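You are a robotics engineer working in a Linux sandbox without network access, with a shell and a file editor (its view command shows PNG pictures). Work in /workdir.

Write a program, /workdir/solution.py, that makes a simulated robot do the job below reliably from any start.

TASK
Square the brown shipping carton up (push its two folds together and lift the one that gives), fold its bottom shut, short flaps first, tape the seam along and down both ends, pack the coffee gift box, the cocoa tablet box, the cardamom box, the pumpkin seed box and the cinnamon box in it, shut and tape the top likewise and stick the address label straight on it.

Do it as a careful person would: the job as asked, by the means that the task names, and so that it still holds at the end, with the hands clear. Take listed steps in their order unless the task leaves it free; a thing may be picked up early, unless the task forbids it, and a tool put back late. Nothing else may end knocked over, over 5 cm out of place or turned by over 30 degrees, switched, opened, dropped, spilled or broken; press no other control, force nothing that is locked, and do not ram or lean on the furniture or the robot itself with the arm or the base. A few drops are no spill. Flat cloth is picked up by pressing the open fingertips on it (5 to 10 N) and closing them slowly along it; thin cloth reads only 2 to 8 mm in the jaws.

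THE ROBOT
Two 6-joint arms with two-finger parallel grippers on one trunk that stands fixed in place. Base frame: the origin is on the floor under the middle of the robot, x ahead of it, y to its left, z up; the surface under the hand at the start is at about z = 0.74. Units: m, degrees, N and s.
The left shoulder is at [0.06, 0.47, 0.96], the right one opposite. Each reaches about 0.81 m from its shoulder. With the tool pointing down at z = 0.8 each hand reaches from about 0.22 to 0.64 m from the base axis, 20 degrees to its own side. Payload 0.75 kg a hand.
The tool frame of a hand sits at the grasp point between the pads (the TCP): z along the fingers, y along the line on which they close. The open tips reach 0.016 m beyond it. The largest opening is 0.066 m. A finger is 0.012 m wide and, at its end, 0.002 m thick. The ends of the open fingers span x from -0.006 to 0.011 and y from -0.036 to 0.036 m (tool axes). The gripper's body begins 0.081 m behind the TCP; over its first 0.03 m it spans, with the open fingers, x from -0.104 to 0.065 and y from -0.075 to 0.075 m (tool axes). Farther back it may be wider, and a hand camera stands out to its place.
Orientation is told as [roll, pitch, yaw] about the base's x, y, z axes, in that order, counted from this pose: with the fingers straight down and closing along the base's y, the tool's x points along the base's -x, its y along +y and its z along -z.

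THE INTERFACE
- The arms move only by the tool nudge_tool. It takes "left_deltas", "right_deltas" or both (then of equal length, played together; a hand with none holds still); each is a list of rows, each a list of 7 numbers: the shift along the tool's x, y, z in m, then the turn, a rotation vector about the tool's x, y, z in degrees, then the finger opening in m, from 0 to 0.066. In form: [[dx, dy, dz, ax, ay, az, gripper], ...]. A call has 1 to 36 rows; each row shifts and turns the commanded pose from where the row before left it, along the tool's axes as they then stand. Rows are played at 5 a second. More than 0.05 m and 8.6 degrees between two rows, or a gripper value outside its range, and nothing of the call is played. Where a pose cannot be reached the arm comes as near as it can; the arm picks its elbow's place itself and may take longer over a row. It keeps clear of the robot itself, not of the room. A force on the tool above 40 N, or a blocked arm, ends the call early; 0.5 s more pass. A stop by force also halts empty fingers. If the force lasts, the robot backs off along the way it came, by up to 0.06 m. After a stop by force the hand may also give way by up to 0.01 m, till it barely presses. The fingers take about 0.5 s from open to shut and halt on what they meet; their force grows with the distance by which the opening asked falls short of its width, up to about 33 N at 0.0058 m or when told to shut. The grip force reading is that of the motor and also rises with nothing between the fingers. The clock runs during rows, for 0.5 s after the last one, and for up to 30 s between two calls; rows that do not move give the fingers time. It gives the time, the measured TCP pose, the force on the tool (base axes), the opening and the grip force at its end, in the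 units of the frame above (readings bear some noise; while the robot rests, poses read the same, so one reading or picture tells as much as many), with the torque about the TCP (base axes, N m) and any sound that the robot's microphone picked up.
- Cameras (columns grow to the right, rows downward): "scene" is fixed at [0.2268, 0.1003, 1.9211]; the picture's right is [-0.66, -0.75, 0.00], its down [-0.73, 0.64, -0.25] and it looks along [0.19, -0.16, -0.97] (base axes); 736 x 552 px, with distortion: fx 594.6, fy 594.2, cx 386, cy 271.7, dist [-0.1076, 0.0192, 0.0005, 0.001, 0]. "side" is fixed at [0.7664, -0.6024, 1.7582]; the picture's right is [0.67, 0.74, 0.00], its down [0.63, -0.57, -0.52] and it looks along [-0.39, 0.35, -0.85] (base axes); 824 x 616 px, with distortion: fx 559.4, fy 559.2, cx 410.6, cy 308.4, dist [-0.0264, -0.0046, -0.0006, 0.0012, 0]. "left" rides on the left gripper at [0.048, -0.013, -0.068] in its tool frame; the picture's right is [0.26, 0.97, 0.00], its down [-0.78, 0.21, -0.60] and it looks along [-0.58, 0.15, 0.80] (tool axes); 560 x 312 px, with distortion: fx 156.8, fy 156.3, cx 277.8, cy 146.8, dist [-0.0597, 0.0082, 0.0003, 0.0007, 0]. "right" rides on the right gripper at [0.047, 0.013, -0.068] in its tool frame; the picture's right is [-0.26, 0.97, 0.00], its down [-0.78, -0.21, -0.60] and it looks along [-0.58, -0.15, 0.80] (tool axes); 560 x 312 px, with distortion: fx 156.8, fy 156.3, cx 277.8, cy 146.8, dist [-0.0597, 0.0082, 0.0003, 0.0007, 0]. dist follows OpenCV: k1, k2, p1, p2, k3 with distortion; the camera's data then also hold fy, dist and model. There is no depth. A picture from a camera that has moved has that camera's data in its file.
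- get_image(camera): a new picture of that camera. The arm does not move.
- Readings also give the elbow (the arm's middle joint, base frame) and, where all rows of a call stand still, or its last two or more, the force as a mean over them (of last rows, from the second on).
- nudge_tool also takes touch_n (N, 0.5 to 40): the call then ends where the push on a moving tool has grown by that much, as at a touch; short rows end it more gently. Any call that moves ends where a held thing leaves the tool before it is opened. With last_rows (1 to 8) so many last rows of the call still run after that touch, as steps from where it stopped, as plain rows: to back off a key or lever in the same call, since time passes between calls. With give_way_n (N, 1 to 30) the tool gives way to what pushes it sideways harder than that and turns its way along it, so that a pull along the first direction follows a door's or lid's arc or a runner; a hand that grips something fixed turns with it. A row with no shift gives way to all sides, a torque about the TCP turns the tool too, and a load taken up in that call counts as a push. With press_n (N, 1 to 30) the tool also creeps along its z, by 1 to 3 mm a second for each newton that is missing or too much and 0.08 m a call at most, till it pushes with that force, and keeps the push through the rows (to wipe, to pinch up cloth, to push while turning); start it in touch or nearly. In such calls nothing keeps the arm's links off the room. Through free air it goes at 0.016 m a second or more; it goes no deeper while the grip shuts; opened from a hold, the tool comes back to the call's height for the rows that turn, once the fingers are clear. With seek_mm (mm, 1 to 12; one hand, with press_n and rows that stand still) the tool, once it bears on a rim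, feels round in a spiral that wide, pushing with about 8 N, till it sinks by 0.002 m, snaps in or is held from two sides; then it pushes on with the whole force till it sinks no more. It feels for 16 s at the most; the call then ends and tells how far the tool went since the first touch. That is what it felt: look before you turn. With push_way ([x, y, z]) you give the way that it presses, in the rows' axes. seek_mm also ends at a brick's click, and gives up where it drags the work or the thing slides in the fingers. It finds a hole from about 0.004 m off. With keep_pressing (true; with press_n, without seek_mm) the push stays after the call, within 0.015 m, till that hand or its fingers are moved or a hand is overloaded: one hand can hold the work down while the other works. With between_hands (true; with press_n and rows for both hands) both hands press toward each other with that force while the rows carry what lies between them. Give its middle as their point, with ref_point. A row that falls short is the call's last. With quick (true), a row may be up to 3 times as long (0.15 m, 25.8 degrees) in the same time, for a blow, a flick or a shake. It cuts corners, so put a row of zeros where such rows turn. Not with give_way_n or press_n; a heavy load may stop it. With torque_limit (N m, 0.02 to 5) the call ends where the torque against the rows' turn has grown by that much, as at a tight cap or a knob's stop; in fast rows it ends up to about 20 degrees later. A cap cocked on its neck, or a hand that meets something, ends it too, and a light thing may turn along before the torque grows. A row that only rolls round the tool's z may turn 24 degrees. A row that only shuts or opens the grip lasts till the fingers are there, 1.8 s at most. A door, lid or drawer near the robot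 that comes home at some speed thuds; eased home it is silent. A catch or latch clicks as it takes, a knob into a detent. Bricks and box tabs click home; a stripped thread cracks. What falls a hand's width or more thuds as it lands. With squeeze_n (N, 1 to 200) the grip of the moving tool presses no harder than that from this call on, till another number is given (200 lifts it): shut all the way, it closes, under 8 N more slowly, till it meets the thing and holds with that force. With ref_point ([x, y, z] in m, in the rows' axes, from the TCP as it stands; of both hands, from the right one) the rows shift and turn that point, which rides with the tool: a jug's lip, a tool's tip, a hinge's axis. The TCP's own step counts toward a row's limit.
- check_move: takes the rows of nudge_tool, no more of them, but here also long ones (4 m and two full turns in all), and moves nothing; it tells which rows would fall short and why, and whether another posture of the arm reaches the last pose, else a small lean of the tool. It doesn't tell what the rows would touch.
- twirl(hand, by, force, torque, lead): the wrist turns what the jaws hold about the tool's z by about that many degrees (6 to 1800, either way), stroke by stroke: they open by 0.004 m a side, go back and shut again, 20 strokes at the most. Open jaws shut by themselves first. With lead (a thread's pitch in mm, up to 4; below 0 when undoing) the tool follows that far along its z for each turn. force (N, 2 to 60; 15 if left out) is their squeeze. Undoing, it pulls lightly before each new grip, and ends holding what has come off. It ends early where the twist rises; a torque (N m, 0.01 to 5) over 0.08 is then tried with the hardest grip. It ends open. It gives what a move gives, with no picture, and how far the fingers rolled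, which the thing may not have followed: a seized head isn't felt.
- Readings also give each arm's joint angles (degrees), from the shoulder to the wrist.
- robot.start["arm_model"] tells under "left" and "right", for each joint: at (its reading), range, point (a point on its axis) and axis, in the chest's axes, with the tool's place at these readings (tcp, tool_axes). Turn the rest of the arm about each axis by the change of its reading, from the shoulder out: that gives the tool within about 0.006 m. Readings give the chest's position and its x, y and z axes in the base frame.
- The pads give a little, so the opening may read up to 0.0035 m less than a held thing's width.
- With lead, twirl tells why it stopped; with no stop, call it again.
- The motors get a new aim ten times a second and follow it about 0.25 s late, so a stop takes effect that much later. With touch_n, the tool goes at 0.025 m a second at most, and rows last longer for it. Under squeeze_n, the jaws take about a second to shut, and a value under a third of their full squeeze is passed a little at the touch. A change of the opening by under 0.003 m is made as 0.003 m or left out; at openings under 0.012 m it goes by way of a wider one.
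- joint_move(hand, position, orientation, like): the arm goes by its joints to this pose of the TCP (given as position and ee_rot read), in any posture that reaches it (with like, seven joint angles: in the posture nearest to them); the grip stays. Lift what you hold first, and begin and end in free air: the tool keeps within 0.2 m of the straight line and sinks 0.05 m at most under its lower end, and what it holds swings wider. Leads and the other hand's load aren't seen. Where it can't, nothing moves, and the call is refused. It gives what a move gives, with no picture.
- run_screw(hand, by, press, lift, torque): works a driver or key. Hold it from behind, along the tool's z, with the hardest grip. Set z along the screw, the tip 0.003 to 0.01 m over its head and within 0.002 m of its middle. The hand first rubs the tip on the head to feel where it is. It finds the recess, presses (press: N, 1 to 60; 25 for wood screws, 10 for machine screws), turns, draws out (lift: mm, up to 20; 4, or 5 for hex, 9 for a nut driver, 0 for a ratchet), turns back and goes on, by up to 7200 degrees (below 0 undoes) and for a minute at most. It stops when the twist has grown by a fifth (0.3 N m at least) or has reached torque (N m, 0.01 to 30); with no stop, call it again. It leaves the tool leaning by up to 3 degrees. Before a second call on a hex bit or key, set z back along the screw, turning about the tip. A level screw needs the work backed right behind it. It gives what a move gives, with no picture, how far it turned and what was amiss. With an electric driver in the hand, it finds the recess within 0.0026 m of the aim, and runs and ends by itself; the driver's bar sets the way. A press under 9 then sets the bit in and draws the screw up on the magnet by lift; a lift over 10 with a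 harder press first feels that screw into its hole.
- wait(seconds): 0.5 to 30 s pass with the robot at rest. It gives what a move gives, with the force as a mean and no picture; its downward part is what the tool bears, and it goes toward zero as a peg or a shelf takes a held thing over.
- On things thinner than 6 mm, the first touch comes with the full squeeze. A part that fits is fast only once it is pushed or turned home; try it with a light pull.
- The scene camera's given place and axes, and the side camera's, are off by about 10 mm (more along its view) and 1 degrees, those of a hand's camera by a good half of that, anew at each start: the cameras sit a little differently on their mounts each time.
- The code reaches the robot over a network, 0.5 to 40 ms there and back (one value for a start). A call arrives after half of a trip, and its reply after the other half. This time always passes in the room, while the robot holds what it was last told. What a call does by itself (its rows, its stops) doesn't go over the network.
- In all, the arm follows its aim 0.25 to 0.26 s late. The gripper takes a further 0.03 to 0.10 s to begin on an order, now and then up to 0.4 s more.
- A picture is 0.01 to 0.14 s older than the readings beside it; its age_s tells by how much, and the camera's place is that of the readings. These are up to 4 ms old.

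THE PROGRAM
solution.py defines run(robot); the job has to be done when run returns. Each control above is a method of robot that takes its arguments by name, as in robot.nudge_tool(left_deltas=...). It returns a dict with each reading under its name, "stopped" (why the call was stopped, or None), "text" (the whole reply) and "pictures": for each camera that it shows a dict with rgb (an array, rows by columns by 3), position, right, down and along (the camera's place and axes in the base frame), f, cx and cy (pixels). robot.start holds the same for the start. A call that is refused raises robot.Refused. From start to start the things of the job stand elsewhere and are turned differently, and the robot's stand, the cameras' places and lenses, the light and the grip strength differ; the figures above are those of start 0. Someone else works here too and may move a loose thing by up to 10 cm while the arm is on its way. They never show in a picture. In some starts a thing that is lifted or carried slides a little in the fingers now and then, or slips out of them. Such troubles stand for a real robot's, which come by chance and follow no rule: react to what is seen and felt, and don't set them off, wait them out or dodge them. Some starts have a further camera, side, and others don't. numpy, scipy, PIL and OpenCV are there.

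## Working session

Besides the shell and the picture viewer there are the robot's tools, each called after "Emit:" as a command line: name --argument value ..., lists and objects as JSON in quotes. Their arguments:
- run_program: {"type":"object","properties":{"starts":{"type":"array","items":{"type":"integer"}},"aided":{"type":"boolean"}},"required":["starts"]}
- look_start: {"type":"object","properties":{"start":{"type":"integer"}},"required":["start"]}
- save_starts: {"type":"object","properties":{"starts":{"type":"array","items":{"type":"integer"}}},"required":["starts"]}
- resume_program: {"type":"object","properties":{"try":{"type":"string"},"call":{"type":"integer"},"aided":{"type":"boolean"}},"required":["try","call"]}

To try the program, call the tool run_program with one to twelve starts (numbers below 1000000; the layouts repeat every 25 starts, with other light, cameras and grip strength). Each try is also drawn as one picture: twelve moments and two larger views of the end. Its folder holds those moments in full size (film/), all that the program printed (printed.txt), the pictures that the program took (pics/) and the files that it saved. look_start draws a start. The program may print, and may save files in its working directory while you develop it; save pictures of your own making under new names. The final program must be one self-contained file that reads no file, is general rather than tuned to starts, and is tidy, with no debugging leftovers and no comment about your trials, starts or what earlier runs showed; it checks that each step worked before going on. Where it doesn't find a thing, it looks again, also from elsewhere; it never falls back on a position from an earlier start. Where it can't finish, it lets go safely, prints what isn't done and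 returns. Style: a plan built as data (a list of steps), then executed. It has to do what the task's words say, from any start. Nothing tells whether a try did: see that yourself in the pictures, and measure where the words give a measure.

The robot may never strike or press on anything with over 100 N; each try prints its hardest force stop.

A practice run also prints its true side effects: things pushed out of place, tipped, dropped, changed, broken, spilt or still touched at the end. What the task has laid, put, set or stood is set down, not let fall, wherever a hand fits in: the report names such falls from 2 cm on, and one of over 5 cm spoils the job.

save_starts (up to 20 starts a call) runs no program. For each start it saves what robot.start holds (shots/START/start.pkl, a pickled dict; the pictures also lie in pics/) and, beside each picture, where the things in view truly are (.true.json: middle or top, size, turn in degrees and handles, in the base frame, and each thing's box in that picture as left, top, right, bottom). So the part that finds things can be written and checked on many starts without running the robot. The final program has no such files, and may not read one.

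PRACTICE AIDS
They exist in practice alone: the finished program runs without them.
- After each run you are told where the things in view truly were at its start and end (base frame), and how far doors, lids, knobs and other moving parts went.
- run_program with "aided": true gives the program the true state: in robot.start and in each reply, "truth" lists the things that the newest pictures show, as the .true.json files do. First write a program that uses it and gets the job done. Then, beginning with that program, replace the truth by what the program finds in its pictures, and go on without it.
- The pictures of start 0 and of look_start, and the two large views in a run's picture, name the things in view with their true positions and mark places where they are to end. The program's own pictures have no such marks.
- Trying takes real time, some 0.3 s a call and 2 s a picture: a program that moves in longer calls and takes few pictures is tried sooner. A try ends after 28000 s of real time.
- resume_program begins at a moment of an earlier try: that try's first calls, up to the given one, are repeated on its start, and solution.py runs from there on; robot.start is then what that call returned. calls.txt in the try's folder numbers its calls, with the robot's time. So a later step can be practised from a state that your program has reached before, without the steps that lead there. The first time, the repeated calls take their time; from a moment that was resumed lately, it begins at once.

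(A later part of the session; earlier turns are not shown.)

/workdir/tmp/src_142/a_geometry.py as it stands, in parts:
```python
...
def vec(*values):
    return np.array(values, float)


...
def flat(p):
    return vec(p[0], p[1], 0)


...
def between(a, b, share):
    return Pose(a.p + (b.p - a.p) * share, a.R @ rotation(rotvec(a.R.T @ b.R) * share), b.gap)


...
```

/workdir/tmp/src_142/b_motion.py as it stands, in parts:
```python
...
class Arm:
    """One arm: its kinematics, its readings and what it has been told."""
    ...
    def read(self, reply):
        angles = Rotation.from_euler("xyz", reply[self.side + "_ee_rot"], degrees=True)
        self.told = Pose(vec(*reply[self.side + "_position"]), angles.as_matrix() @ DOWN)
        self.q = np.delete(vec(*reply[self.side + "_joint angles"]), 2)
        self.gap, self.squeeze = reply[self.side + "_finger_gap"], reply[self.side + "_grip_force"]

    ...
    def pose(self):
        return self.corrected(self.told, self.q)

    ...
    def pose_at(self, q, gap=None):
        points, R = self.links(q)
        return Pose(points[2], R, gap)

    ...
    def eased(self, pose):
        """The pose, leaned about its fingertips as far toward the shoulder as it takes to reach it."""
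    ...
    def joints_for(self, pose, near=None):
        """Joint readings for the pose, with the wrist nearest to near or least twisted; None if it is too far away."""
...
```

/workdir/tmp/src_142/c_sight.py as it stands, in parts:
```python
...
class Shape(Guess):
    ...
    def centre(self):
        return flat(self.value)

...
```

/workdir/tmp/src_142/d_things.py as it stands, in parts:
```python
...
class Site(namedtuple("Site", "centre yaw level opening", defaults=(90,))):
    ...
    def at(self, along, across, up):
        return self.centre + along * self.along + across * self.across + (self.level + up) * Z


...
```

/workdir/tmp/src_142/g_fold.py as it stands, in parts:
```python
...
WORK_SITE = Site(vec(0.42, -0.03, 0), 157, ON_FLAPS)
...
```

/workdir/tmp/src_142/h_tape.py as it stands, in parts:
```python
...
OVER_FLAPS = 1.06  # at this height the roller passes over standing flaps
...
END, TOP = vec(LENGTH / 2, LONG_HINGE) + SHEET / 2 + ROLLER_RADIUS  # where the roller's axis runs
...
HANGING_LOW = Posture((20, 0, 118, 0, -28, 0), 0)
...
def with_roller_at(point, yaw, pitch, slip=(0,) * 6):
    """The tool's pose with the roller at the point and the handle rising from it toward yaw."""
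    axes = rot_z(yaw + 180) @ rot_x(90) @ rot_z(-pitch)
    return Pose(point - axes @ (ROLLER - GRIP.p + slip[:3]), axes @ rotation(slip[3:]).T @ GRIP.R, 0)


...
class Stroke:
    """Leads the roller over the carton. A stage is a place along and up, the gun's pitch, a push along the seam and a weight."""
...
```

View /workdir/tmp/m.png

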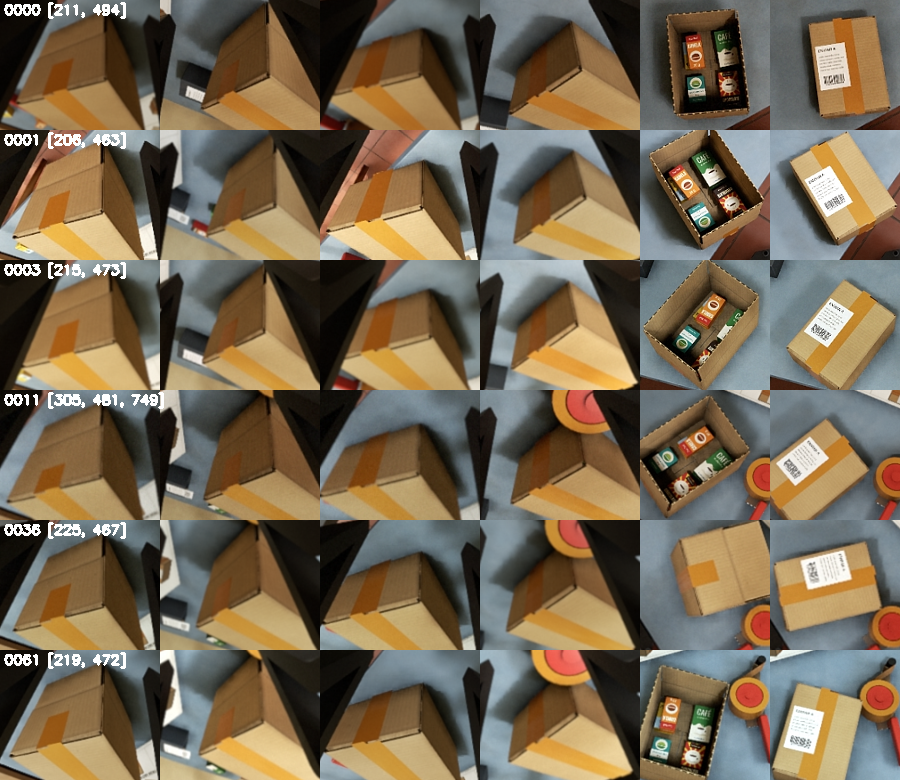

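```bash
cd /workdir && cat src/b_motion.py; ls runs/142_start80011/pics | tr '\n' ' ' | sed 's/[0-9]*_[a-z]*\.json //g' | fold -w 200
```

```text
# --------------------------------------------------------------------------- arms

SIDES = ("left", "right")
JOINT_MIN = vec(-175, -104, 2, -175, -105, -175)
JOINT_MAX = vec(175, 70, 178, 175, 126, 175)
ELBOW = vec(0.06, 0, 0.3)  # from the shoulder, with the upper arm upright
FOREARM = 0.3
HAND = 0.1997  # from the wrist to the tool's centre point
REACH = 0.565  # the wrist is kept this near to the shoulder
FRICTION = vec(0.15, 0.8, 0.36, 0.12, 0.17, 0.2)  # how far each joint trails its command
SAG_WRIST = vec(0, 2.7, 0.8, 0, 0, 0)  # how far it sags for each metre of lever to the wrist
SAG_HAND = vec(0, 0.7, 1.0, 1.8, 1.5, 0)  # and from there to the fingers
GIVE = vec(0.32, 0.32, 0.17, 0.72, 0.3, 3)  # how far it gives for each newton metre
ROWS_PER_CALL = 36
Posture = namedtuple("Posture", "q gap", defaults=(OPEN,))
PARKED = Posture((-30, -40, 120, 0, 90, 0))  # out of the scene camera's view of the table


def hand_blocks(gap):
    """Fingers, then the body of a hand, in the tool's axes."""
    fingers = [span((-wide, way * gap / 2, start), (wide, way * (gap / 2 + thick), end)) for way in (1, -1)
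               for wide, thick, start, end in ((0.011, 0.008, 0, TIP), (0.019, 0.018, -0.025, 0), (0.029, 0.028, -0.08, -0.025))]
    return np.array(fingers + [span((-0.025, -0.075, -0.107), (0.025, 0.075, -0.081)),
                               span((-0.113, -0.023, -0.145), (-0.04, 0.023, -0.098)),
                               span((0.03, -0.03, -0.1), (0.065, 0.03, -0.075)),
                               span((-0.045, -0.03, -0.235), (0.035, 0.03, -0.1))])


def hand_at(pose):
    return placed(hand_blocks(pose.gap), pose.p, pose.R)


def link_block(start, end, across, half):
    return block((start + end) / 2, aim(end - start, y=across), (half, half, norm(end - start) / 2 + half))


class Arm:
    """One arm: its kinematics, its readings and what it has been told."""

    def __init__(self, side):
        self.side = side
        self.sign = 1 if side == "right" else -1
        self.shoulder = vec(0.06, -0.47 * self.sign, 0.96)
        self.offsets = Guess([0] * 6, [1.5, 1, 1.5, 2.5, 2.5, 2.5])  # of the joints from their readings
        self.seat = Guess([0] * 6, [0.007, 0.007, 0.004, 0.25, 0.25, 0.01])  # shift and tilt of the shoulder
        self.mount = Guess([0] * 6, [0.004, 0.004, 0.006, 0.6, 0.6, 0.6])  # shift and turn of the hand camera
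        self.told = self.q = self.gap = self.squeeze = None  # as read
        self.goal_q = self.goal_gap = None  # where it is meant to be
        self.sent = None  # the commanded pose that brings it there
        self.way = np.zeros(6)  # in which sense each joint moved last
        self.trim = np.zeros(6)  # what a load adds to the joints' sag
        self.adrift = False  # whether the robot's command may differ from the one sent

    def read(self, reply):
        angles = Rotation.from_euler("xyz", reply[self.side + "_ee_rot"], degrees=True)
        self.told = Pose(vec(*reply[self.side + "_position"]), angles.as_matrix() @ DOWN)
        self.q = np.delete(vec(*reply[self.side + "_joint angles"]), 2)
        self.gap, self.squeeze = reply[self.side + "_finger_gap"], reply[self.side + "_grip_force"]

    @property
    def pose(self):
        return self.corrected(self.told, self.q)

    @property
    def goal(self):
        return self.pose_at(self.goal_q, self.goal_gap)

    @property
    def tips(self):
        return self.pose.p + TIP * self.pose.R[:, 2]

    @property
    def lag(self):
        """How far the tool stands off its goal, which is how hard it presses."""
        return self.pose.p - self.goal.p

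    def ideal(self, q):
        """Elbow, wrist and tool points from the shoulder, the tool's axes and the joints' axes of a faultless arm."""
        s = self.sign
        turret = rot_z(s * q[0])
        forearm = turret @ rot_y(q[1] + q[2])
        twisted = forearm @ rot_z(s * q[3])
        R = twisted @ rot_y(q[4]) @ rot_z(s * q[5])
        elbow = turret @ rot_y(q[1]) @ ELBOW
        wrist = elbow + FOREARM * forearm[:, 2]
        axes = np.array([s * Z, turret[:, 1], turret[:, 1], s * forearm[:, 2], twisted[:, 1], s * R[:, 2]])
        return np.array([elbow, wrist, wrist + HAND * R[:, 2]]), R, axes

    def links(self, q):
        """Elbow, wrist and tool points and the tool's axes when the joints read q."""
        points, R, _ = self.ideal(q + self.offsets.value)
        tilt = rotation(self.seat.value[3:])
        return points @ tilt.T + self.shoulder + self.seat.value[:3], tilt @ R

    def pose_at(self, q, gap=None):
        points, R = self.links(q)
        return Pose(points[2], R, gap)

    def corrected(self, told, q):
        (points, R, _), real = self.ideal(q), self.pose_at(q)
        return Pose(real.p + told.p - self.shoulder - points[2], real.R @ R.T @ told.R)

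    def blocks(self, q, gap):
        """The hand's blocks, then forearm and upper arm."""
        (elbow, wrist, tool), R = self.links(q)
        across = heading(self.sign * q[0] + 90)
        return np.vstack([hand_at(Pose(tool, R, gap)),
                          [link_block(elbow, wrist, across, 0.033), link_block(self.shoulder, elbow, across, 0.04)]])

    def reach(self, pose):
        return norm(pose.p - HAND * pose.R[:, 2] - self.shoulder - self.seat.value[:3])

    def strain(self, pose):
        return max(self.reach(pose) - REACH, 0)

    def eased(self, pose):
        """The pose, leaned about its fingertips as far toward the shoulder as it takes to reach it."""
        if self.reach(pose) <= REACH:
            return pose
        fingers, length = pose.R[:, 2], HAND + TIP
        tips = pose.p + TIP * fingers
        ray = tips - self.shoulder - self.seat.value[:3]
        most = np.arccos(min((ray @ ray + length ** 2 - REACH ** 2) / (2 * norm(ray) * length), 1))
        lean = np.degrees(np.arccos(fingers @ unit(ray)) - most)
        return tips_at(tips, rotation(lean * unit(np.cross(fingers, ray))) @ pose.R, pose.gap)

    def joints_for(self, pose, near=None):
        """Joint readings for the pose, with the wrist nearest to near or least twisted; None if it is too far away."""
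        s, tilt = self.sign, rotation(self.seat.value[3:])
        w = (pose.p - HAND * pose.R[:, 2] - self.shoulder - self.seat.value[:3]) @ tilt
        upper, slant = norm(ELBOW), np.degrees(np.arctan2(ELBOW[0], ELBOW[2]))
        c = (w @ w - upper ** 2 - FOREARM ** 2) / (2 * upper * FOREARM)
        if abs(c) > 1:
            return None
        bend = np.degrees(np.arccos(c))
        lean = np.degrees(np.arctan2(np.hypot(w[0], w[1]), w[2])
                          - np.arctan2(FOREARM * sin(bend), upper + FOREARM * c))
        M = (tilt @ rot_z(yaw_of(w)) @ rot_y(lean + bend)).T @ pose.R
        twist, roll = yaw_of(M[:, 2]), yaw_of((-M[2, 0], M[2, 1]))
        pitch = np.degrees(np.arccos(np.clip(M[2, 2], -1, 1)))
        arm = (s * yaw_of(w), lean - slant, bend + slant)
        both = (vec(*arm, s * twist, pitch, s * roll), vec(*arm, s * twist + 180, -pitch, s * roll + 180))
        return min((wrap(q - self.offsets.value) for q in both),
                   key=lambda q: abs(q[3]) + 10 * max(-35 - q[4], 0) if near is None else np.abs(wrap(q - near))[3:].sum())

    def along_line(self, start, end, q, count):
        """Joint readings from q on, in so many steps along the straight way between two poses."""
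        angles = [q]
        for share in np.arange(1, count + 1) / count:
            angles.append(self.joints_for(between(start, end, share), angles[-1]))
            require(within_limits(angles[-1]), f"the {self.side} arm cannot follow the way to {end.p.round(2)}")
        return np.array(angles)

    def ways_along(self, path):
        """With the wrist bent either way: how far the joints keep off their limits along the poses, and the first posture."""
        path = [self.eased(pose) for pose in path]
        q = self.joints_for(path[0])
        for angles in ([q], [self.joints_for(path[0], wrap(q + (0, 0, 0, 180, -2 * q[4], 180)))]):
            for pose in path[1:]:
                angles.append(angles[-1] + wrap(self.joints_for(pose, angles[-1]) - angles[-1]))
            yield np.minimum(angles - JOINT_MIN, JOINT_MAX - angles)[:, 3:].min(), Posture(tuple(angles[0]), path[0].gap)

    def start_of(self, path):
        return max(self.ways_along(path))[1]

    def pushing(self, pose, force):
        """The pose to aim at so that the fingertips push with that force when they are held in the pose."""
        q = self.joints_for(self.eased(pose), self.goal_q)
        (elbow, wrist, tool), R, axes = self.ideal(q)
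        levers = tool + TIP * R[:, 2] - np.array([0 * Z, 0 * Z, elbow, wrist, wrist, wrist])
        return self.pose_at(q + GIVE * (np.cross(axes, levers) @ force), pose.gap)

    def command_for(self, q, way):
        """The pose to command so that the soft joints come to rest at q."""
        (elbow, wrist, tool), _, axes = self.ideal(q)
        hubs = np.array([0 * Z, 0 * Z, elbow, wrist, wrist, wrist])
        lift = SAG_WRIST * np.cross(axes, wrist - hubs)[:, 2] + SAG_HAND * np.cross(axes, tool - wrist)[:, 2]
        points, R, _ = self.ideal(np.clip(q + lift + FRICTION * way + self.trim, JOINT_MIN + 0.5, JOINT_MAX - 0.5))
        return Pose(self.shoulder + points[2], R)

    def row_to(self, q, gap):
        """The next row of a nudge, which takes the arm on to the joint angles q."""
        self.way = np.clip(self.way + (q - self.goal_q) / 0.15, -1, 1)
        self.goal_q, self.goal_gap = q, gap
        new, old = self.command_for(q, self.way), self.sent
        shift, turn = old.R.T @ (new.p - old.p), rotvec(old.R.T @ new.R)
        shift *= min(1, 0.049 / max(norm(shift), 1e-9))
        turn *= min(1, 8.5 / max(norm(turn), 1e-9))
        self.sent = Pose(old.p + old.R @ shift, old.R @ rotation(turn))
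        return [*map(float, shift), *map(float, turn), float(np.clip(gap, 0, OPEN))]

    def rest_where_it_is(self, gap, stopped=True):
        """A hand that was stopped is commanded to the pose at which it stands; the other one keeps the command that holds it."""
        self.goal_q, self.goal_gap, self.adrift = self.q, gap, True
        self.sent = self.told if stopped else self.command_for(self.q, self.way)


def within_limits(q):
    return q is not None and bool((q > JOINT_MIN).all() and (q < JOINT_MAX).all())


class Rig:
    """Moves both arms along paths of poses."""

    def __init__(self, robot):
        self.robot = robot
        self.arms = {side: Arm(side) for side in SIDES}
        self.left, self.right = self.arms.values()
        self.sounds = []
        for arm in self.arms.values():
            arm.read(robot.start)
            arm.rest_where_it_is(OPEN)

    def call(self, name, **arguments):
        reply = getattr(self.robot, name)(**arguments)
        if "left_position" in reply:
            for arm in self.arms.values():
                arm.read(reply)
        for heard in re.findall(r"heard: (.*)", reply["text"]):
            self.sounds += re.findall(r"\w+", heard)
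        for side in re.findall(r"(left|right) hand out of reach", reply["text"]):
            self.arms[side].adrift = True
        return reply

    def anchor(self, side):
        """Tell an arm in free air its pose outright, as rows only ever add to the pose commanded before."""
        arm = self.arms[side]
        if arm.adrift or np.abs(arm.goal_q - arm.q).max() > 8:
            pose = arm.command_for(arm.goal_q, arm.way)
            angles = Rotation.from_matrix(pose.R @ DOWN).as_euler("xyz", degrees=True)
            try:
                self.call("joint_move", hand=side, position=pose.p.tolist(), orientation=angles.tolist(),
                          like=np.insert(arm.goal_q, 2, 0).tolist())
                arm.sent, arm.adrift = pose, False
            except self.robot.Refused:
                pass

    def leap(self, arm, posture):
        """Go to a posture through a straight wrist, where rows would leave open which way it bends."""
        arm.goal_q = vec(*posture.q)
        self.anchor(arm.side)
        if np.abs(arm.goal_q - arm.q).max() > 15:
            arm.rest_where_it_is(arm.goal_gap, stopped=False)
            raise Trouble(f"the {arm.side} arm has not come to its posture")

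    def plan(self, paths, step, turn, by_joints):
        """Joint angles and finger openings, row by row, for paths that both arms follow together."""
        rows = {side: [] for side in paths}
        here = {side: (self.arms[side].goal, self.arms[side].goal_q) for side in paths}
        for index in range(max(map(len, paths.values()))):
            legs, count = {}, 1
            for side, path in paths.items():
                arm, (start, q0) = self.arms[side], here[side]
                end = path[min(index, len(path) - 1)]
                if isinstance(end, Posture):
                    end, q1 = arm.pose_at(vec(*end.q), end.gap), vec(*end.q)
                else:
                    end = arm.eased(Pose(*(old if new is None else new for old, new in zip(start, end))))
                    q1 = arm.joints_for(end)
                require(not by_joints or within_limits(q1), f"the {side} arm cannot reach {end.p.round(2)}")
                samples = [arm.pose_at(q) for q in np.linspace(q0, q1, 13)] if by_joints else [start, end]
                pace = max(max(norm(b.p - a.p) / step, norm(rotvec(a.R.T @ b.R)) / turn)
                           for a, b in zip(samples, samples[1:]))
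                count = max(count, int(np.ceil(max(pace * (len(samples) - 1), by_joints and np.abs(q1 - q0).max() / 12))))
                legs[side] = start, end, q0, q1
            for count in (count, 2 * count, 3 * count):
                parts = {side: np.linspace(q0, q1, count + 1) if by_joints else self.arms[side].along_line(start, end, q0, count)
                         for side, (start, end, q0, q1) in legs.items()}
                fastest = max(np.abs(np.diff(part, axis=0)).max() for part in parts.values())
                if fastest < 16:
                    break
            require(fastest < 60, "a wrist cannot follow its way")
            for side, (_, end, _, _) in legs.items():
                rows[side] += [(q, end.gap) for q in parts[side][1:]]
                here[side] = end, parts[side][-1]
        return rows

    def play(self, rows):
        """Play planned rows; returns why the robot stopped, or None."""
        while len(next(iter(rows.values()))):
            deltas = {side + "_deltas": [self.arms[side].row_to(*row) for row in part[:ROWS_PER_CALL]]
                      for side, part in rows.items()}
            stopped, done = self.call("nudge_tool", **deltas)["stopped"], ROWS_PER_CALL
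            if stopped:
                at = re.search(r"row (\d+)", stopped)
                done = min(int(at.group(1)) if at else done, len(next(iter(deltas.values()))))
                for side, part in rows.items():
                    self.arms[side].rest_where_it_is(part[max(done - 1, 0)][1], f"({side} hand)" in stopped or len(rows) == 1)
                if "left the tool" not in stopped:
                    return stopped
                rows = {side: part[:done] + part[max(done - 1, 0):] for side, part in rows.items()}
            rows = {side: part[done:] for side, part in rows.items()}
        return None

    def move(self, left=None, right=None, step=0.025, turn=6, rest=1, by_joints=False):
        """Move to a pose or through a list of poses, by at most step and turn a row, and rest some rows."""
        paths = {side: path if isinstance(path, list) else [path]
                 for side, path in zip(SIDES, (left, right)) if path is not None}
        rows = self.plan(paths, step, turn, by_joints)
        return self.play({side: part + part[-1:] * rest for side, part in rows.items()})

    def swing(self, left=None, right=None):
        """Move through free air by the joints."""
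        stopped = self.move(left, right, step=0.04, turn=8, rest=2, by_joints=True)
        require(not stopped, f"an arm was stopped on its way: {stopped}")
        for side, path in zip(SIDES, (left, right)):
            if path is not None:
                self.anchor(side)

    def move_one(self, arm, path, **pace):
        return self.move(**{arm.side: path}, **pace)

    def swing_one(self, arm, path):
        self.swing(**{arm.side: path})

    def follow(self, pairs, **pace):
        """Move both hands through a list of pairs of poses."""
        return self.move(*map(list, zip(*pairs)), **pace)

    def back_off(self, distance, gap=None):
        self.move(*(backed(arm.goal, distance, gap) for arm in self.arms.values()))

    def grip(self, rest=4, **gaps):
        self.move(**{side: Pose(None, None, gap) for side, gap in gaps.items()}, rest=rest)

    def settle(self, *sides, tries=2):
        """In free air, take out what the arms stand off their goals."""
        for side in sides or SIDES:
            self.anchor(side)
        for _ in range(tries):
            rows = {}
            for side in sides or SIDES:
                arm = self.arms[side]
                error = arm.goal_q - arm.q
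                if norm(arm.lag) > 0.0015 or np.abs(error[3:]).max() > 0.7:
                    arm.trim = np.clip(arm.trim + error, -4, 4)
                    arm.way = np.where(np.abs(error) > 0.12, np.sign(error), arm.way)
                    rows[side] = [(arm.goal_q, arm.goal_gap)] * 2
            if rows:
                self.play(rows)
000_left.png 000_right.png 000_scene.png 000_side.png 005_scene.png 008_left.png 010_left.png 013_left.png 015_left.png 018_left.png 020_left.png 024_right.png 027_right.png 029_right.png 032_right.pn
g 035_right.png 037_right.png 040_scene.png 054_scene.png 055_left.png 056_right.png 074_scene.png 075_left.png 076_right.png 091_scene.png 092_left.png 093_right.png 108_scene.png 109_left.png 110_ri
ght.png 128_scene.png 129_left.png 130_right.png 141_scene.png 142_left.png 143_right.png 156_scene.png 158_scene.png 161_right.png 179_scene.png 180_left.png 186_scene.png 187_left.png 216_scene.png 
217_left.png 218_right.png 231_scene.png 233_scene.png 237_right.png 255_scene.png 256_left.png 262_scene.png 263_left.png 276_scene.png 303_scene.png 305_left.png 306_right.png 310_scene.png 311_left
.png 312_right.png 324_scene.png 326_scene.png 329_right.png 345_scene.png 346_left.png 352_scene.png 353_left.png 367_scene.png 397_scene.png 398_left.png 399_right.png 412_scene.png 414_scene.png 41
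8_right.png 436_scene.png 437_left.png 443_scene.png 444_left.png 456_scene.png 479_scene.png 481_left.png 482_right.png 484_scene.png 486_right.png 494_scene.png 496_right.png 510_scene.png 512_right
.png 525_scene.png 526_left.png 527_right.png 539_scene.png 540_left.png 541_right.png 543_scene.png 546_left.png 550_left.png 562_scene.png 564_scene.png 567_left.png 571_left.png 582_scene.png 584_s
cene.png 587_left.png 590_left.png 602_scene.png 604_scene.png 607_right.png 609_right.png 622_scene.png 624_scene.png 628_right.png 631_right.png 643_scene.png 654_scene.png 655_left.png 656_right.pn
g 671_scene.png 683_scene.png 685_scene.png 688_right.png 703_scene.png 704_left.png 710_scene.png 711_left.png 723_scene.png 747_scene.png 749_left.png 750_right.png 753_scene.png 756_left.png 770_sc
ene.png 795_scene.png 
```

```bash
cd /workdir && cat tmp/mo.py; python tmp/mo.py runs/142_start80011 4 141 179 186 216 255 262 276 303 345 352 367 397; sed -n 176,200p runs/142_start80011/calls.txt; sed -n 364,385p runs/142_start80011/calls.txt
```

```text
import sys,cv2,numpy as np,glob
run=sys.argv[1]; cols=int(sys.argv[2]); ims=[]
for n in sys.argv[3:]:
    f=glob.glob('runs/%s/pics/%03d_*.png'%(run,int(n)))[0]; im=cv2.imread(f)
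    im=cv2.resize(im,(560,int(im.shape[0]*560/im.shape[1])),interpolation=cv2.INTER_AREA); im=cv2.copyMakeBorder(im,0,420-im.shape[0],0,0,0) if im.shape[0]<420 else im[:420]
    cv2.putText(im,n,(5,20),0,.7,(0,255,255),2); ims.append(im)
ims+=[ims[0]*0]*(-len(ims)%cols)
cv2.imwrite('tmp/m.png',np.vstack([np.hstack(ims[i:i+cols]) for i in range(0,len(ims),cols)]))
176 397.0 s nudge_tool
177 397.9 s nudge_tool
178 405.7 s nudge_tool
179 407.4 s nudge_tool
180 409.2 s nudge_tool
181 411.5 s nudge_tool
182 417.9 s nudge_tool
183 419.0 s nudge_tool
184 422.5 s nudge_tool
185 422.6 s get_image
186 422.7 s get_image
187 422.8 s get_image
188 429.3 s nudge_tool
189 433.7 s nudge_tool
190 435.0 s nudge_tool
191 436.0 s nudge_tool
192 441.8 s nudge_tool
193 443.9 s nudge_tool
194 445.9 s nudge_tool
195 447.2 s nudge_tool
196 449.5 s nudge_tool
197 450.5 s nudge_tool
198 454.8 s nudge_tool
199 454.9 s get_image
200 456.2 s nudge_tool
364 857.2 s nudge_tool
365 858.2 s nudge_tool
366 864.0 s nudge_tool
367 866.1 s nudge_tool
368 868.1 s nudge_tool
369 869.4 s nudge_tool
370 871.7 s nudge_tool
371 872.7 s nudge_tool
372 877.0 s nudge_tool
373 877.1 s get_image
374 878.4 s nudge_tool
375 878.4 s get_image
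376 885.6 s nudge_tool
377 886.6 s nudge_tool
378 887.5 s nudge_tool
379 887.5 s get_image
380 889.2 s nudge_tool
381 891.0 s nudge_tool
382 891.9 s nudge_tool
383 892.8 s nudge_tool
384 894.6 s nudge_tool
385 902.4 s nudge_toolTraceback (most recent call last):
  File "/workdir/tmp/mo.py", line 4, in <module>
    f=glob.glob('runs/%s/pics/%03d_*.png'%(run,int(n)))[0]; im=cv2.imread(f)
      ~~~~~~~~~~~~~~~~~~~~~~~~~~~~~~~~~~~~~~~~~~~~~~~~~^^^
IndexError: list index out of range
```

View /workdir/tmp/m.png

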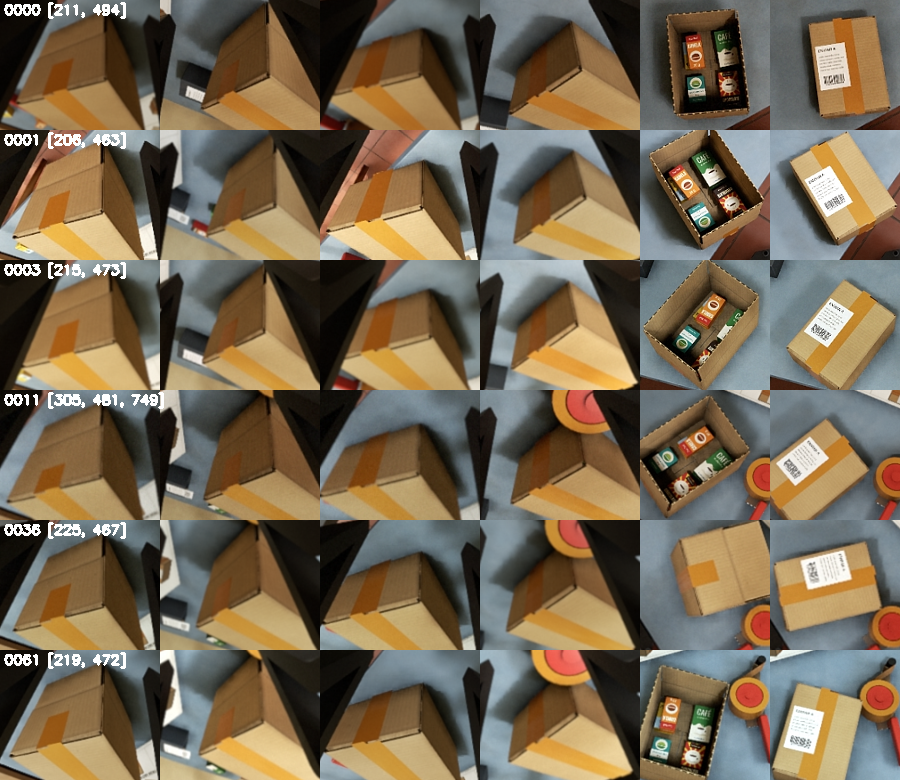

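```bash
cd /workdir && python tmp/mo.py 142_start80011 4 141 179 186 216 255 262 276 303 345 352 367 397 && python - <<'E'
import cv2
im=cv2.imread('/workdir/tmp/m.png'); cv2.imwrite('/workdir/tmp/m.png',cv2.resize(im,None,fx=.75,fy=.75,interpolation=cv2.INTER_AREA))
E
ls dev tools; cat dev/h.py | head -120
```

```text
dev:
__pycache__
clash.py
core0.py
droptest.py
drypatch.py
fold.py
geo.py
gunlab.py
guns.json
gunx.py
h.py
lab.py
shots.py
sqx.py
truth.py

tools:
brief.py
build.py
calls.py
crop.py
dry.py
dry2.py
ends.py
far.py
fit.py
fitk.py
fitk2.py
full.sh
gt.py
gunbrief.py
gunhand.py
guns.py
handview.py
ims.py
last.sh
lateral.py
log.sh
mont.py
ortho.py
rep.py
res.sh
scene_test.py
sub.py
tape.sh
"""development harness: builds src into one module, logs, records replies, checkpoints the job"""
import sys,glob,pickle,os,copy,types,time,json,traceback
_src=''.join(open(f).read() for f in sorted(glob.glob('/workdir/src/*.py')))
_path='/workdir/tmp/lib_%d.py'%os.getpid() if os.getcwd()=='/workdir' else os.path.abspath('lib.py')
if os.getcwd()!='/workdir': open(_path,'w').write(_src)
else:
    import linecache; linecache.cache[_path]=(len(_src),None,_src.splitlines(True),_path)
lib=types.ModuleType('lib'); sys.modules['lib']=lib; exec(compile(_src,_path,'exec'),lib.__dict__)
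from lib import *
sys.path.insert(0,'/workdir/dev')
from truth import carton_truth,gun_truth
np.set_printoptions(precision=4,suppress=True,linewidth=200)
D=types.SimpleNamespace(n=0,truth={},gauge=(np.eye(3),np.zeros(3)),mute=False,job=None,record=True,out=None,step='',dry=False)
def log(*a):
    if D.out: print(*a,file=D.out); return
    with open('log.txt','a') as f: print(*a,file=f)
lib.log=log; lib.DRY=False
def mm(v): return (np.asarray(v)*1000).round(0).astype(int)
lib.mm=mm
def loadall(f):
    o=[]; f=open(f,'rb')
    try:
        while 1: o.append(pickle.load(f))
    except EOFError: return o
def pack(r):
    r=dict(r); r['pictures']={k:{**p,'rgb':cv2.imencode('.png',p['rgb'])[1]} for k,p in r.get('pictures',{}).items()}; return r
def unpack(r):
    r=dict(r); r['pictures']={k:{**p,'rgb':cv2.imdecode(p['rgb'],1)} for k,p in r.get('pictures',{}).items()}; return r
def take(r):
    if 'truth' in r:
        T={t['name'].replace('brown shipping ',''):t for t in r['truth']}; has=any('flap' in k or 'wall' in k for k in T)
        D.truth={**{k:v for k,v in D.truth.items() if not(has and 'carton' in k)},**{k:v for k,v in T.items() if has or 'carton' not in k}}; D.stale=not has
_call=Rig.call
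def call(s,name,**kw):
    D.n+=1; k=len(s.sounds)
    try: r=_call(s,name,**kw)
    except s.robot.Refused as e:
        log('REFUSED',D.n,name,str(e)[:100])
        if D.record: pickle.dump((D.n,name,None),open('replies.pkl','ab'))
        raise
    take(r)
    if 'left_position' in r: D.F=[vec(*r[k+'_contact_force']).round().astype(int) for k in SIDES]
    if D.record: pickle.dump((D.n,name,pack(r)),open('replies.pkl','ab'))
    if r.get('stopped'): log('STOP',D.n,r['stopped'][:90])
    if [x for x in s.sounds[k:] if not(D.mute and x=='rip')]: log('SND',D.n,*s.sounds[k:])
    if 'out of reach' in r['text']: log('REACH',D.n)
    return r
Rig.call=call
Rig.__getstate__=lambda s:{k:v for k,v in s.__dict__.items() if k!='robot'}
def mark(name,step=None):
    if D.record: pickle.dump((D.n,name,step,pickle.dumps((D.job,D.gauge,D.truth))),open('marks.pkl','ab'))
    log('MARK',D.n,name)
lib.mark=mark
def restore(robot,run,call):
    n,name,step,blob=[m for m in loadall('/workdir/runs/%s/marks.pkl'%run) if m[0]==call][-1]
    D.job,D.gauge,D.truth=pickle.loads(blob); D.n=n; D.job.rig.robot=robot
    if type(robot).__name__=='Mock': robot.dry(D.job)
    return step
def setgauge():
    C=carton_truth(D.truth); c=D.job.carton
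    if C: R=rot_z(c.yaw-yaw_of(C['R'][:,0])); D.gauge=R,c.centre-R@flat(C['t'])
def mine(p): return D.gauge[0]@vec(*p)+D.gauge[1]
def ct():
    C=carton_truth(D.truth)
    if C: C.update(R=D.gauge[0]@C['R'],t=mine(C['t']),c=mine(C['c']))
    return C
def angles(tag=''):
    if D.dry: return
    C=ct()
    if not C: return log(tag,D.n,'no truth')
    R=C['R']; up=abs(R[2,0])>.7
    log(tag,D.n,'STALE'*getattr(D,'stale',0),'th=%.0f'%C['th'],'c' if up else 'o',mm(C['c' if up else 't']),'yaw=%.1f'%yaw_of(R[:,1 if up else 0]),'tilt=%.0f'%np.degrees(np.arccos(abs(R[2,0 if up else 2]))),'roll=%.0f'%np.degrees(np.arccos(-R[2,0])),*['%s=%.0f'%(k,v) for k,v in sorted(C['fl'].items(),key=lambda kv:kv[0][::-1]) if abs(v)>3],'lag',*[mm(a.lag) for a in D.job.rig.arms.values()])
lib.angles=angles
def forces(tag=''): log(tag,D.n,*[x for a,F in zip(D.job.rig.arms.values(),D.F) for x in('|',mm(a.tips),'lag',mm(a.lag),'F',F)])
lib.forces=forces
def snap(cam,tag=''):
    r=D.job.rig.call('get_image',camera=cam); cv2.imwrite('im%03d_%s_%s.png'%(D.n,tag,cam),r['pictures'][cam]['rgb'][:,:,::-1])
lib.snap=snap
def stepname(step):
    f=getattr(step,'func',step); k=getattr(step,'keywords',{})
    return f.__name__+('_'+k['name'][:4] if 'name' in k else '')
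def logged(step,key,skip=None):
    def go(job,*a):
        if skip and skip(key): return
        name=stepname(step); mark(name,key); t0=time.process_time()
        try: step(job,*a)
        except Trouble as e: log('TROUBLE',D.n,name,e); angles('at'); D.troubles+=1; raise
        except Exception: log('CRASH',D.n,traceback.format_exc()[-700:]); D.troubles+=99; raise
        if name=='survey': setgauge(); calib(job)
        angles('done %.0fs'%(time.process_time()-t0))
        if name==D.upto: mark('end',key and (key[0],key[1]+1)); raise Halt()
    return go
class Halt(BaseException): pass
def drive(robot,source=None,upto=None,most=3):
    """run PLAN from its start or from the mark source=(run, call); gives up after so many troubles"""
    D.upto=upto; D.troubles=0; first=[(0,0)]
    if source: first[0]=restore(robot,*source); job=D.job
    else: job=D.job=Job(robot); take(robot.start); D.record and pickle.dump((0,'start',pack(robot.start)),open('replies.pkl','ab'))
    lib.PLAN=[(n,[logged(st,(i,j),lambda key:key<first[0]) for j,st in enumerate(steps)]) for i,(n,steps) in enumerate(PLAN)]
    lib.survey=lib.PLAN[0][1][0]; rv=logged(review,None); lg=logged(let_go,None)
    def again(job): first[0]=(0,0) if not source else (first[0][0],0); rv(job)
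    def leave(job):
        lg(job)
        if D.troubles>=most: raise Halt()
    lib.review=again; lib.let_go=leave; lib.print=lambda *a:(print(*a),log('PRINT',*a))
    try: log('PRINT','The carton is done' if all(carry_out(job,steps) for _,steps in lib.PLAN) else 'Not done')
    except Halt: pass
class Replay:
    """gives back the recorded replies of a run"""
    class Refused(Exception): pass
    def __init__(s,run,call=0):
        s.R={n:(name,r) for n,name,r in loadall('/workdir/runs/%s/replies.pkl'%run)}; s.start=unpack(s.R[0][1]) if 0 in s.R else None; s.n=call; D.record=False; D.out=sys.stdout; D.n=call
    def __getattr__(s,name):
        def f(**kw):
            s.n+=1
            while s.R[s.n][0]!=name: s.n+=1
            if s.R[s.n][1] is None: raise s.Refused()
            return unpack(s.R[s.n][1])
        return f
def montage(ims,cols,name='m',scale=1):
```

View /workdir/tmp/m.png

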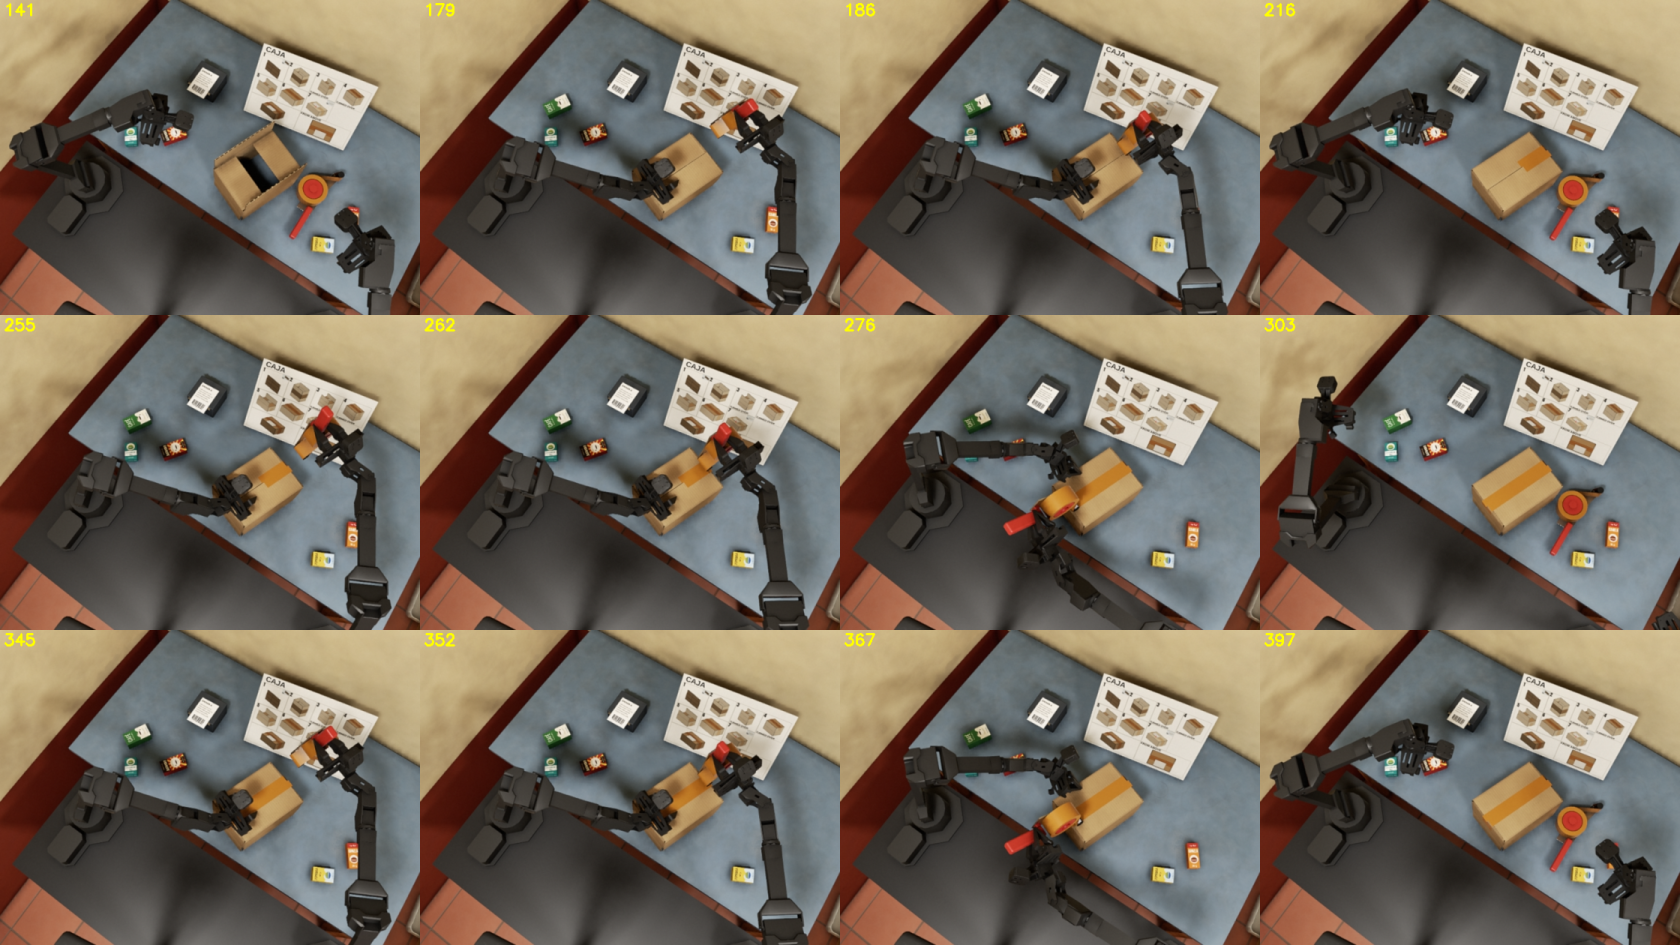

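```bash
cd /workdir && grep -n "WORK_SITE\|^class Site" -r src | head; sed -n '/^class Site/,/^class Carton/p' src/d_things.py | head -50; cat > tmp/margin.py <<'E'
exec(open('/workdir/dev/h.py').read())
arm=Arm('right')
class J: pass
def sim(x,y,yaw,level,slip,offs=0):
    job=J(); job.site=WORK_SITE._replace(centre=vec(x,y,WORK_SITE.centre[2]),yaw=yaw,level=level); job.rig=J(); job.rig.right=arm
    s=Stroke(job); s.slip=s.slip+slip
    st=[(-0.18,0.1,85),(-END-0.035,0.015,85),(-END,0.056,82,10),(-0.116,TOP+0.02,83),(-0.116,TOP,80,0,6),(-0.09,TOP,76,0.5,5)]+[(a,TOP,p,1.5,4) for a,p in zip(np.linspace(-0.06,0.095,6),np.linspace(69,34,6))]+[(END,TOP,32,3),(END,0.006,30,-5.5,1),(END+0.045,0.11,60)]
    P=[s.pose(*k) for k in st]+[with_roller_at(flat(job.site.at(-0.03,-0.12,0))+OVER_FLAPS*Z,job.site.yaw,80)]
    q=vec(*HANGING_LOW.q); cur=arm.pose_at(q); out=[]
    for p in P:
        p=arm.eased(p); qs=[q]
        for t in np.linspace(0,1,21)[1:]: qs.append(arm.joints_for(between(cur,p,t),qs[-1]))
        q=qs[-1]; cur=p; out.append((p.p,q,np.array(qs)))
    return out
if __name__=='__main__':
    print(WORK_SITE)
    for x,y in ((0.42,-0.03),(0.39,0.02),(0.42,0.02)):
        print(x,y)
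        for p,q,qs in sim(x,y,WORK_SITE.yaw,WORK_SITE.level,np.zeros(6)): print('  ',p.round(2),q.round(0))
E
python tmp/margin.py
```

```text
src/g_fold.py:5:WORK_SITE = Site(vec(0.42, -0.03, 0), 157, ON_FLAPS)
src/g_fold.py:84:    far_end = WORK_SITE.at(-LENGTH / 2, 0, 0)
src/g_fold.py:85:    move_carton(job, WORK_SITE._replace(level=job.site.level), unit(flat(far_end - job.rig.right.shoulder)))
src/d_things.py:64:class Site(namedtuple("Site", "centre yaw level opening", defaults=(90,))):
class Site(namedtuple("Site", "centre yaw level opening", defaults=(90,))):
    """Where the carton is; as it stands, 'along' runs with its seam and 'across' toward its back wall."""
    along = property(lambda self: heading(self.yaw))
    across = property(lambda self: heading(self.yaw + self.opening - 180))

    def at(self, along, across, up):
        return self.centre + along * self.along + across * self.across + (self.level + up) * Z


class Carton(Shape):
Site(centre=array([ 0.42, -0.03,  0.  ]), yaw=157, level=0.876, opening=90)
0.42 -0.03
   [ 0.6  -0.11  1.16] [ 21.  29.  66. -89. -45.  81.]
   [ 0.59 -0.1   1.07] [ 22.  32.  78. -75. -47.  61.]
   [ 0.54 -0.07  1.11] [ 28.  22.  87. -73. -41.  68.]
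   [ 0.54 -0.08  1.15] [ 28.  19.  83. -79. -40.  67.]
   [ 0.52 -0.08  1.12] [ 28.  19.  90. -71. -41.  54.]
   [ 0.49 -0.06  1.12] [ 33.  15.  96. -66. -37.  45.]
   [ 0.44 -0.04  1.12] [ 40.  10. 103. -55. -33.  31.]
   [ 0.39 -0.02  1.11] [ 47.   7. 109. -41. -29.  11.]
   [0.34 0.   1.1 ] [ 55.   5. 113. -22. -27. -12.]
   [0.3  0.02 1.09] [ 64.   5. 115.  -3. -28. -36.]
   [0.25 0.04 1.08] [ 72.   7. 117.  13. -32. -56.]
   [0.21 0.06 1.06] [ 80.  10. 116.  26. -37. -72.]
   [0.16 0.08 1.07] [ 87.  13. 111.  38. -38. -87.]
   [0.18 0.08 1.  ] [ 86.  21. 116.  29. -49. -82.]
   [0.19 0.07 1.16] [ 82.   3. 104.  49. -22. -76.]
   [ 0.4  -0.15  1.25] [ 27. -12. 106. -86. -40.  74.]
0.39 0.02
   [ 0.57 -0.06  1.16] [ 28.  27.  69. -87. -39.  79.]
   [ 0.56 -0.05  1.07] [ 29.  31.  80. -70. -41.  57.]
   [ 0.51 -0.02  1.11] [ 35.  22.  87. -67. -35.  64.]
   [ 0.51 -0.03  1.15] [ 35.  19.  83. -75. -32.  64.]
   [ 0.49 -0.03  1.12] [ 36.  19.  90. -66. -34.  50.]
   [ 0.46 -0.01  1.12] [ 41.  16.  95. -58. -30.  40.]
   [0.41 0.01 1.12] [ 48.  12. 100. -45. -26.  22.]
   [0.36 0.03 1.11] [ 56.  10. 104. -26. -24.  -2.]
   [0.31 0.05 1.1 ] [ 63.  10. 106.  -5. -24. -27.]
   [0.27 0.07 1.09] [ 71.  11. 107.  13. -27. -50.]
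   [0.22 0.09 1.08] [ 78.  13. 107.  27. -31. -68.]
   [0.18 0.11 1.06] [ 85.  17. 105.  37. -36. -82.]
   [0.13 0.13 1.07] [ 92.  21.  98.  48. -38. -96.]
   [0.15 0.13 1.  ] [ 90.  28. 103.  37. -46. -90.]
   [0.16 0.12 1.16] [ 87.  12.  93.  62. -24. -89.]
   [ 0.37 -0.1   1.25] [ 39. -12. 106. -83. -29.  72.]
0.42 0.02
   [ 0.6  -0.06  1.16] [ 27.  34.  58. -93. -40.  86.]
   [ 0.59 -0.05  1.07] [ 27.  36.  71. -75. -41.  63.]
   [ 0.54 -0.02  1.11] [ 33.  27.  79. -73. -36.  70.]
   [ 0.54 -0.03  1.15] [ 33.  24.  76. -81. -34.  70.]
   [ 0.52 -0.03  1.12] [ 34.  24.  82. -71. -35.  55.]
   [ 0.49 -0.01  1.12] [ 38.  20.  88. -64. -31.  46.]
   [0.44 0.01 1.12] [ 45.  16.  95. -52. -27.  29.]
   [0.39 0.03 1.11] [ 52.  14. 100. -35. -24.   7.]
   [0.34 0.05 1.1 ] [ 59.  12. 103. -15. -24. -18.]
   [0.3  0.07 1.09] [ 67.  13. 105.   4. -25. -42.]
   [0.25 0.09 1.08] [ 74.  15. 105.  19. -29. -62.]
   [0.21 0.11 1.06] [ 81.  18. 104.  30. -34. -77.]
   [0.16 0.13 1.07] [ 88.  21.  98.  43. -35. -92.]
   [0.18 0.13 1.  ] [ 86.  28. 103.  32. -44. -87.]
   [0.19 0.12 1.16] [ 83.  12.  92.  57. -21. -84.]
   [ 0.4  -0.1   1.25] [ 35.  -7. 101. -84. -32.  73.]
```

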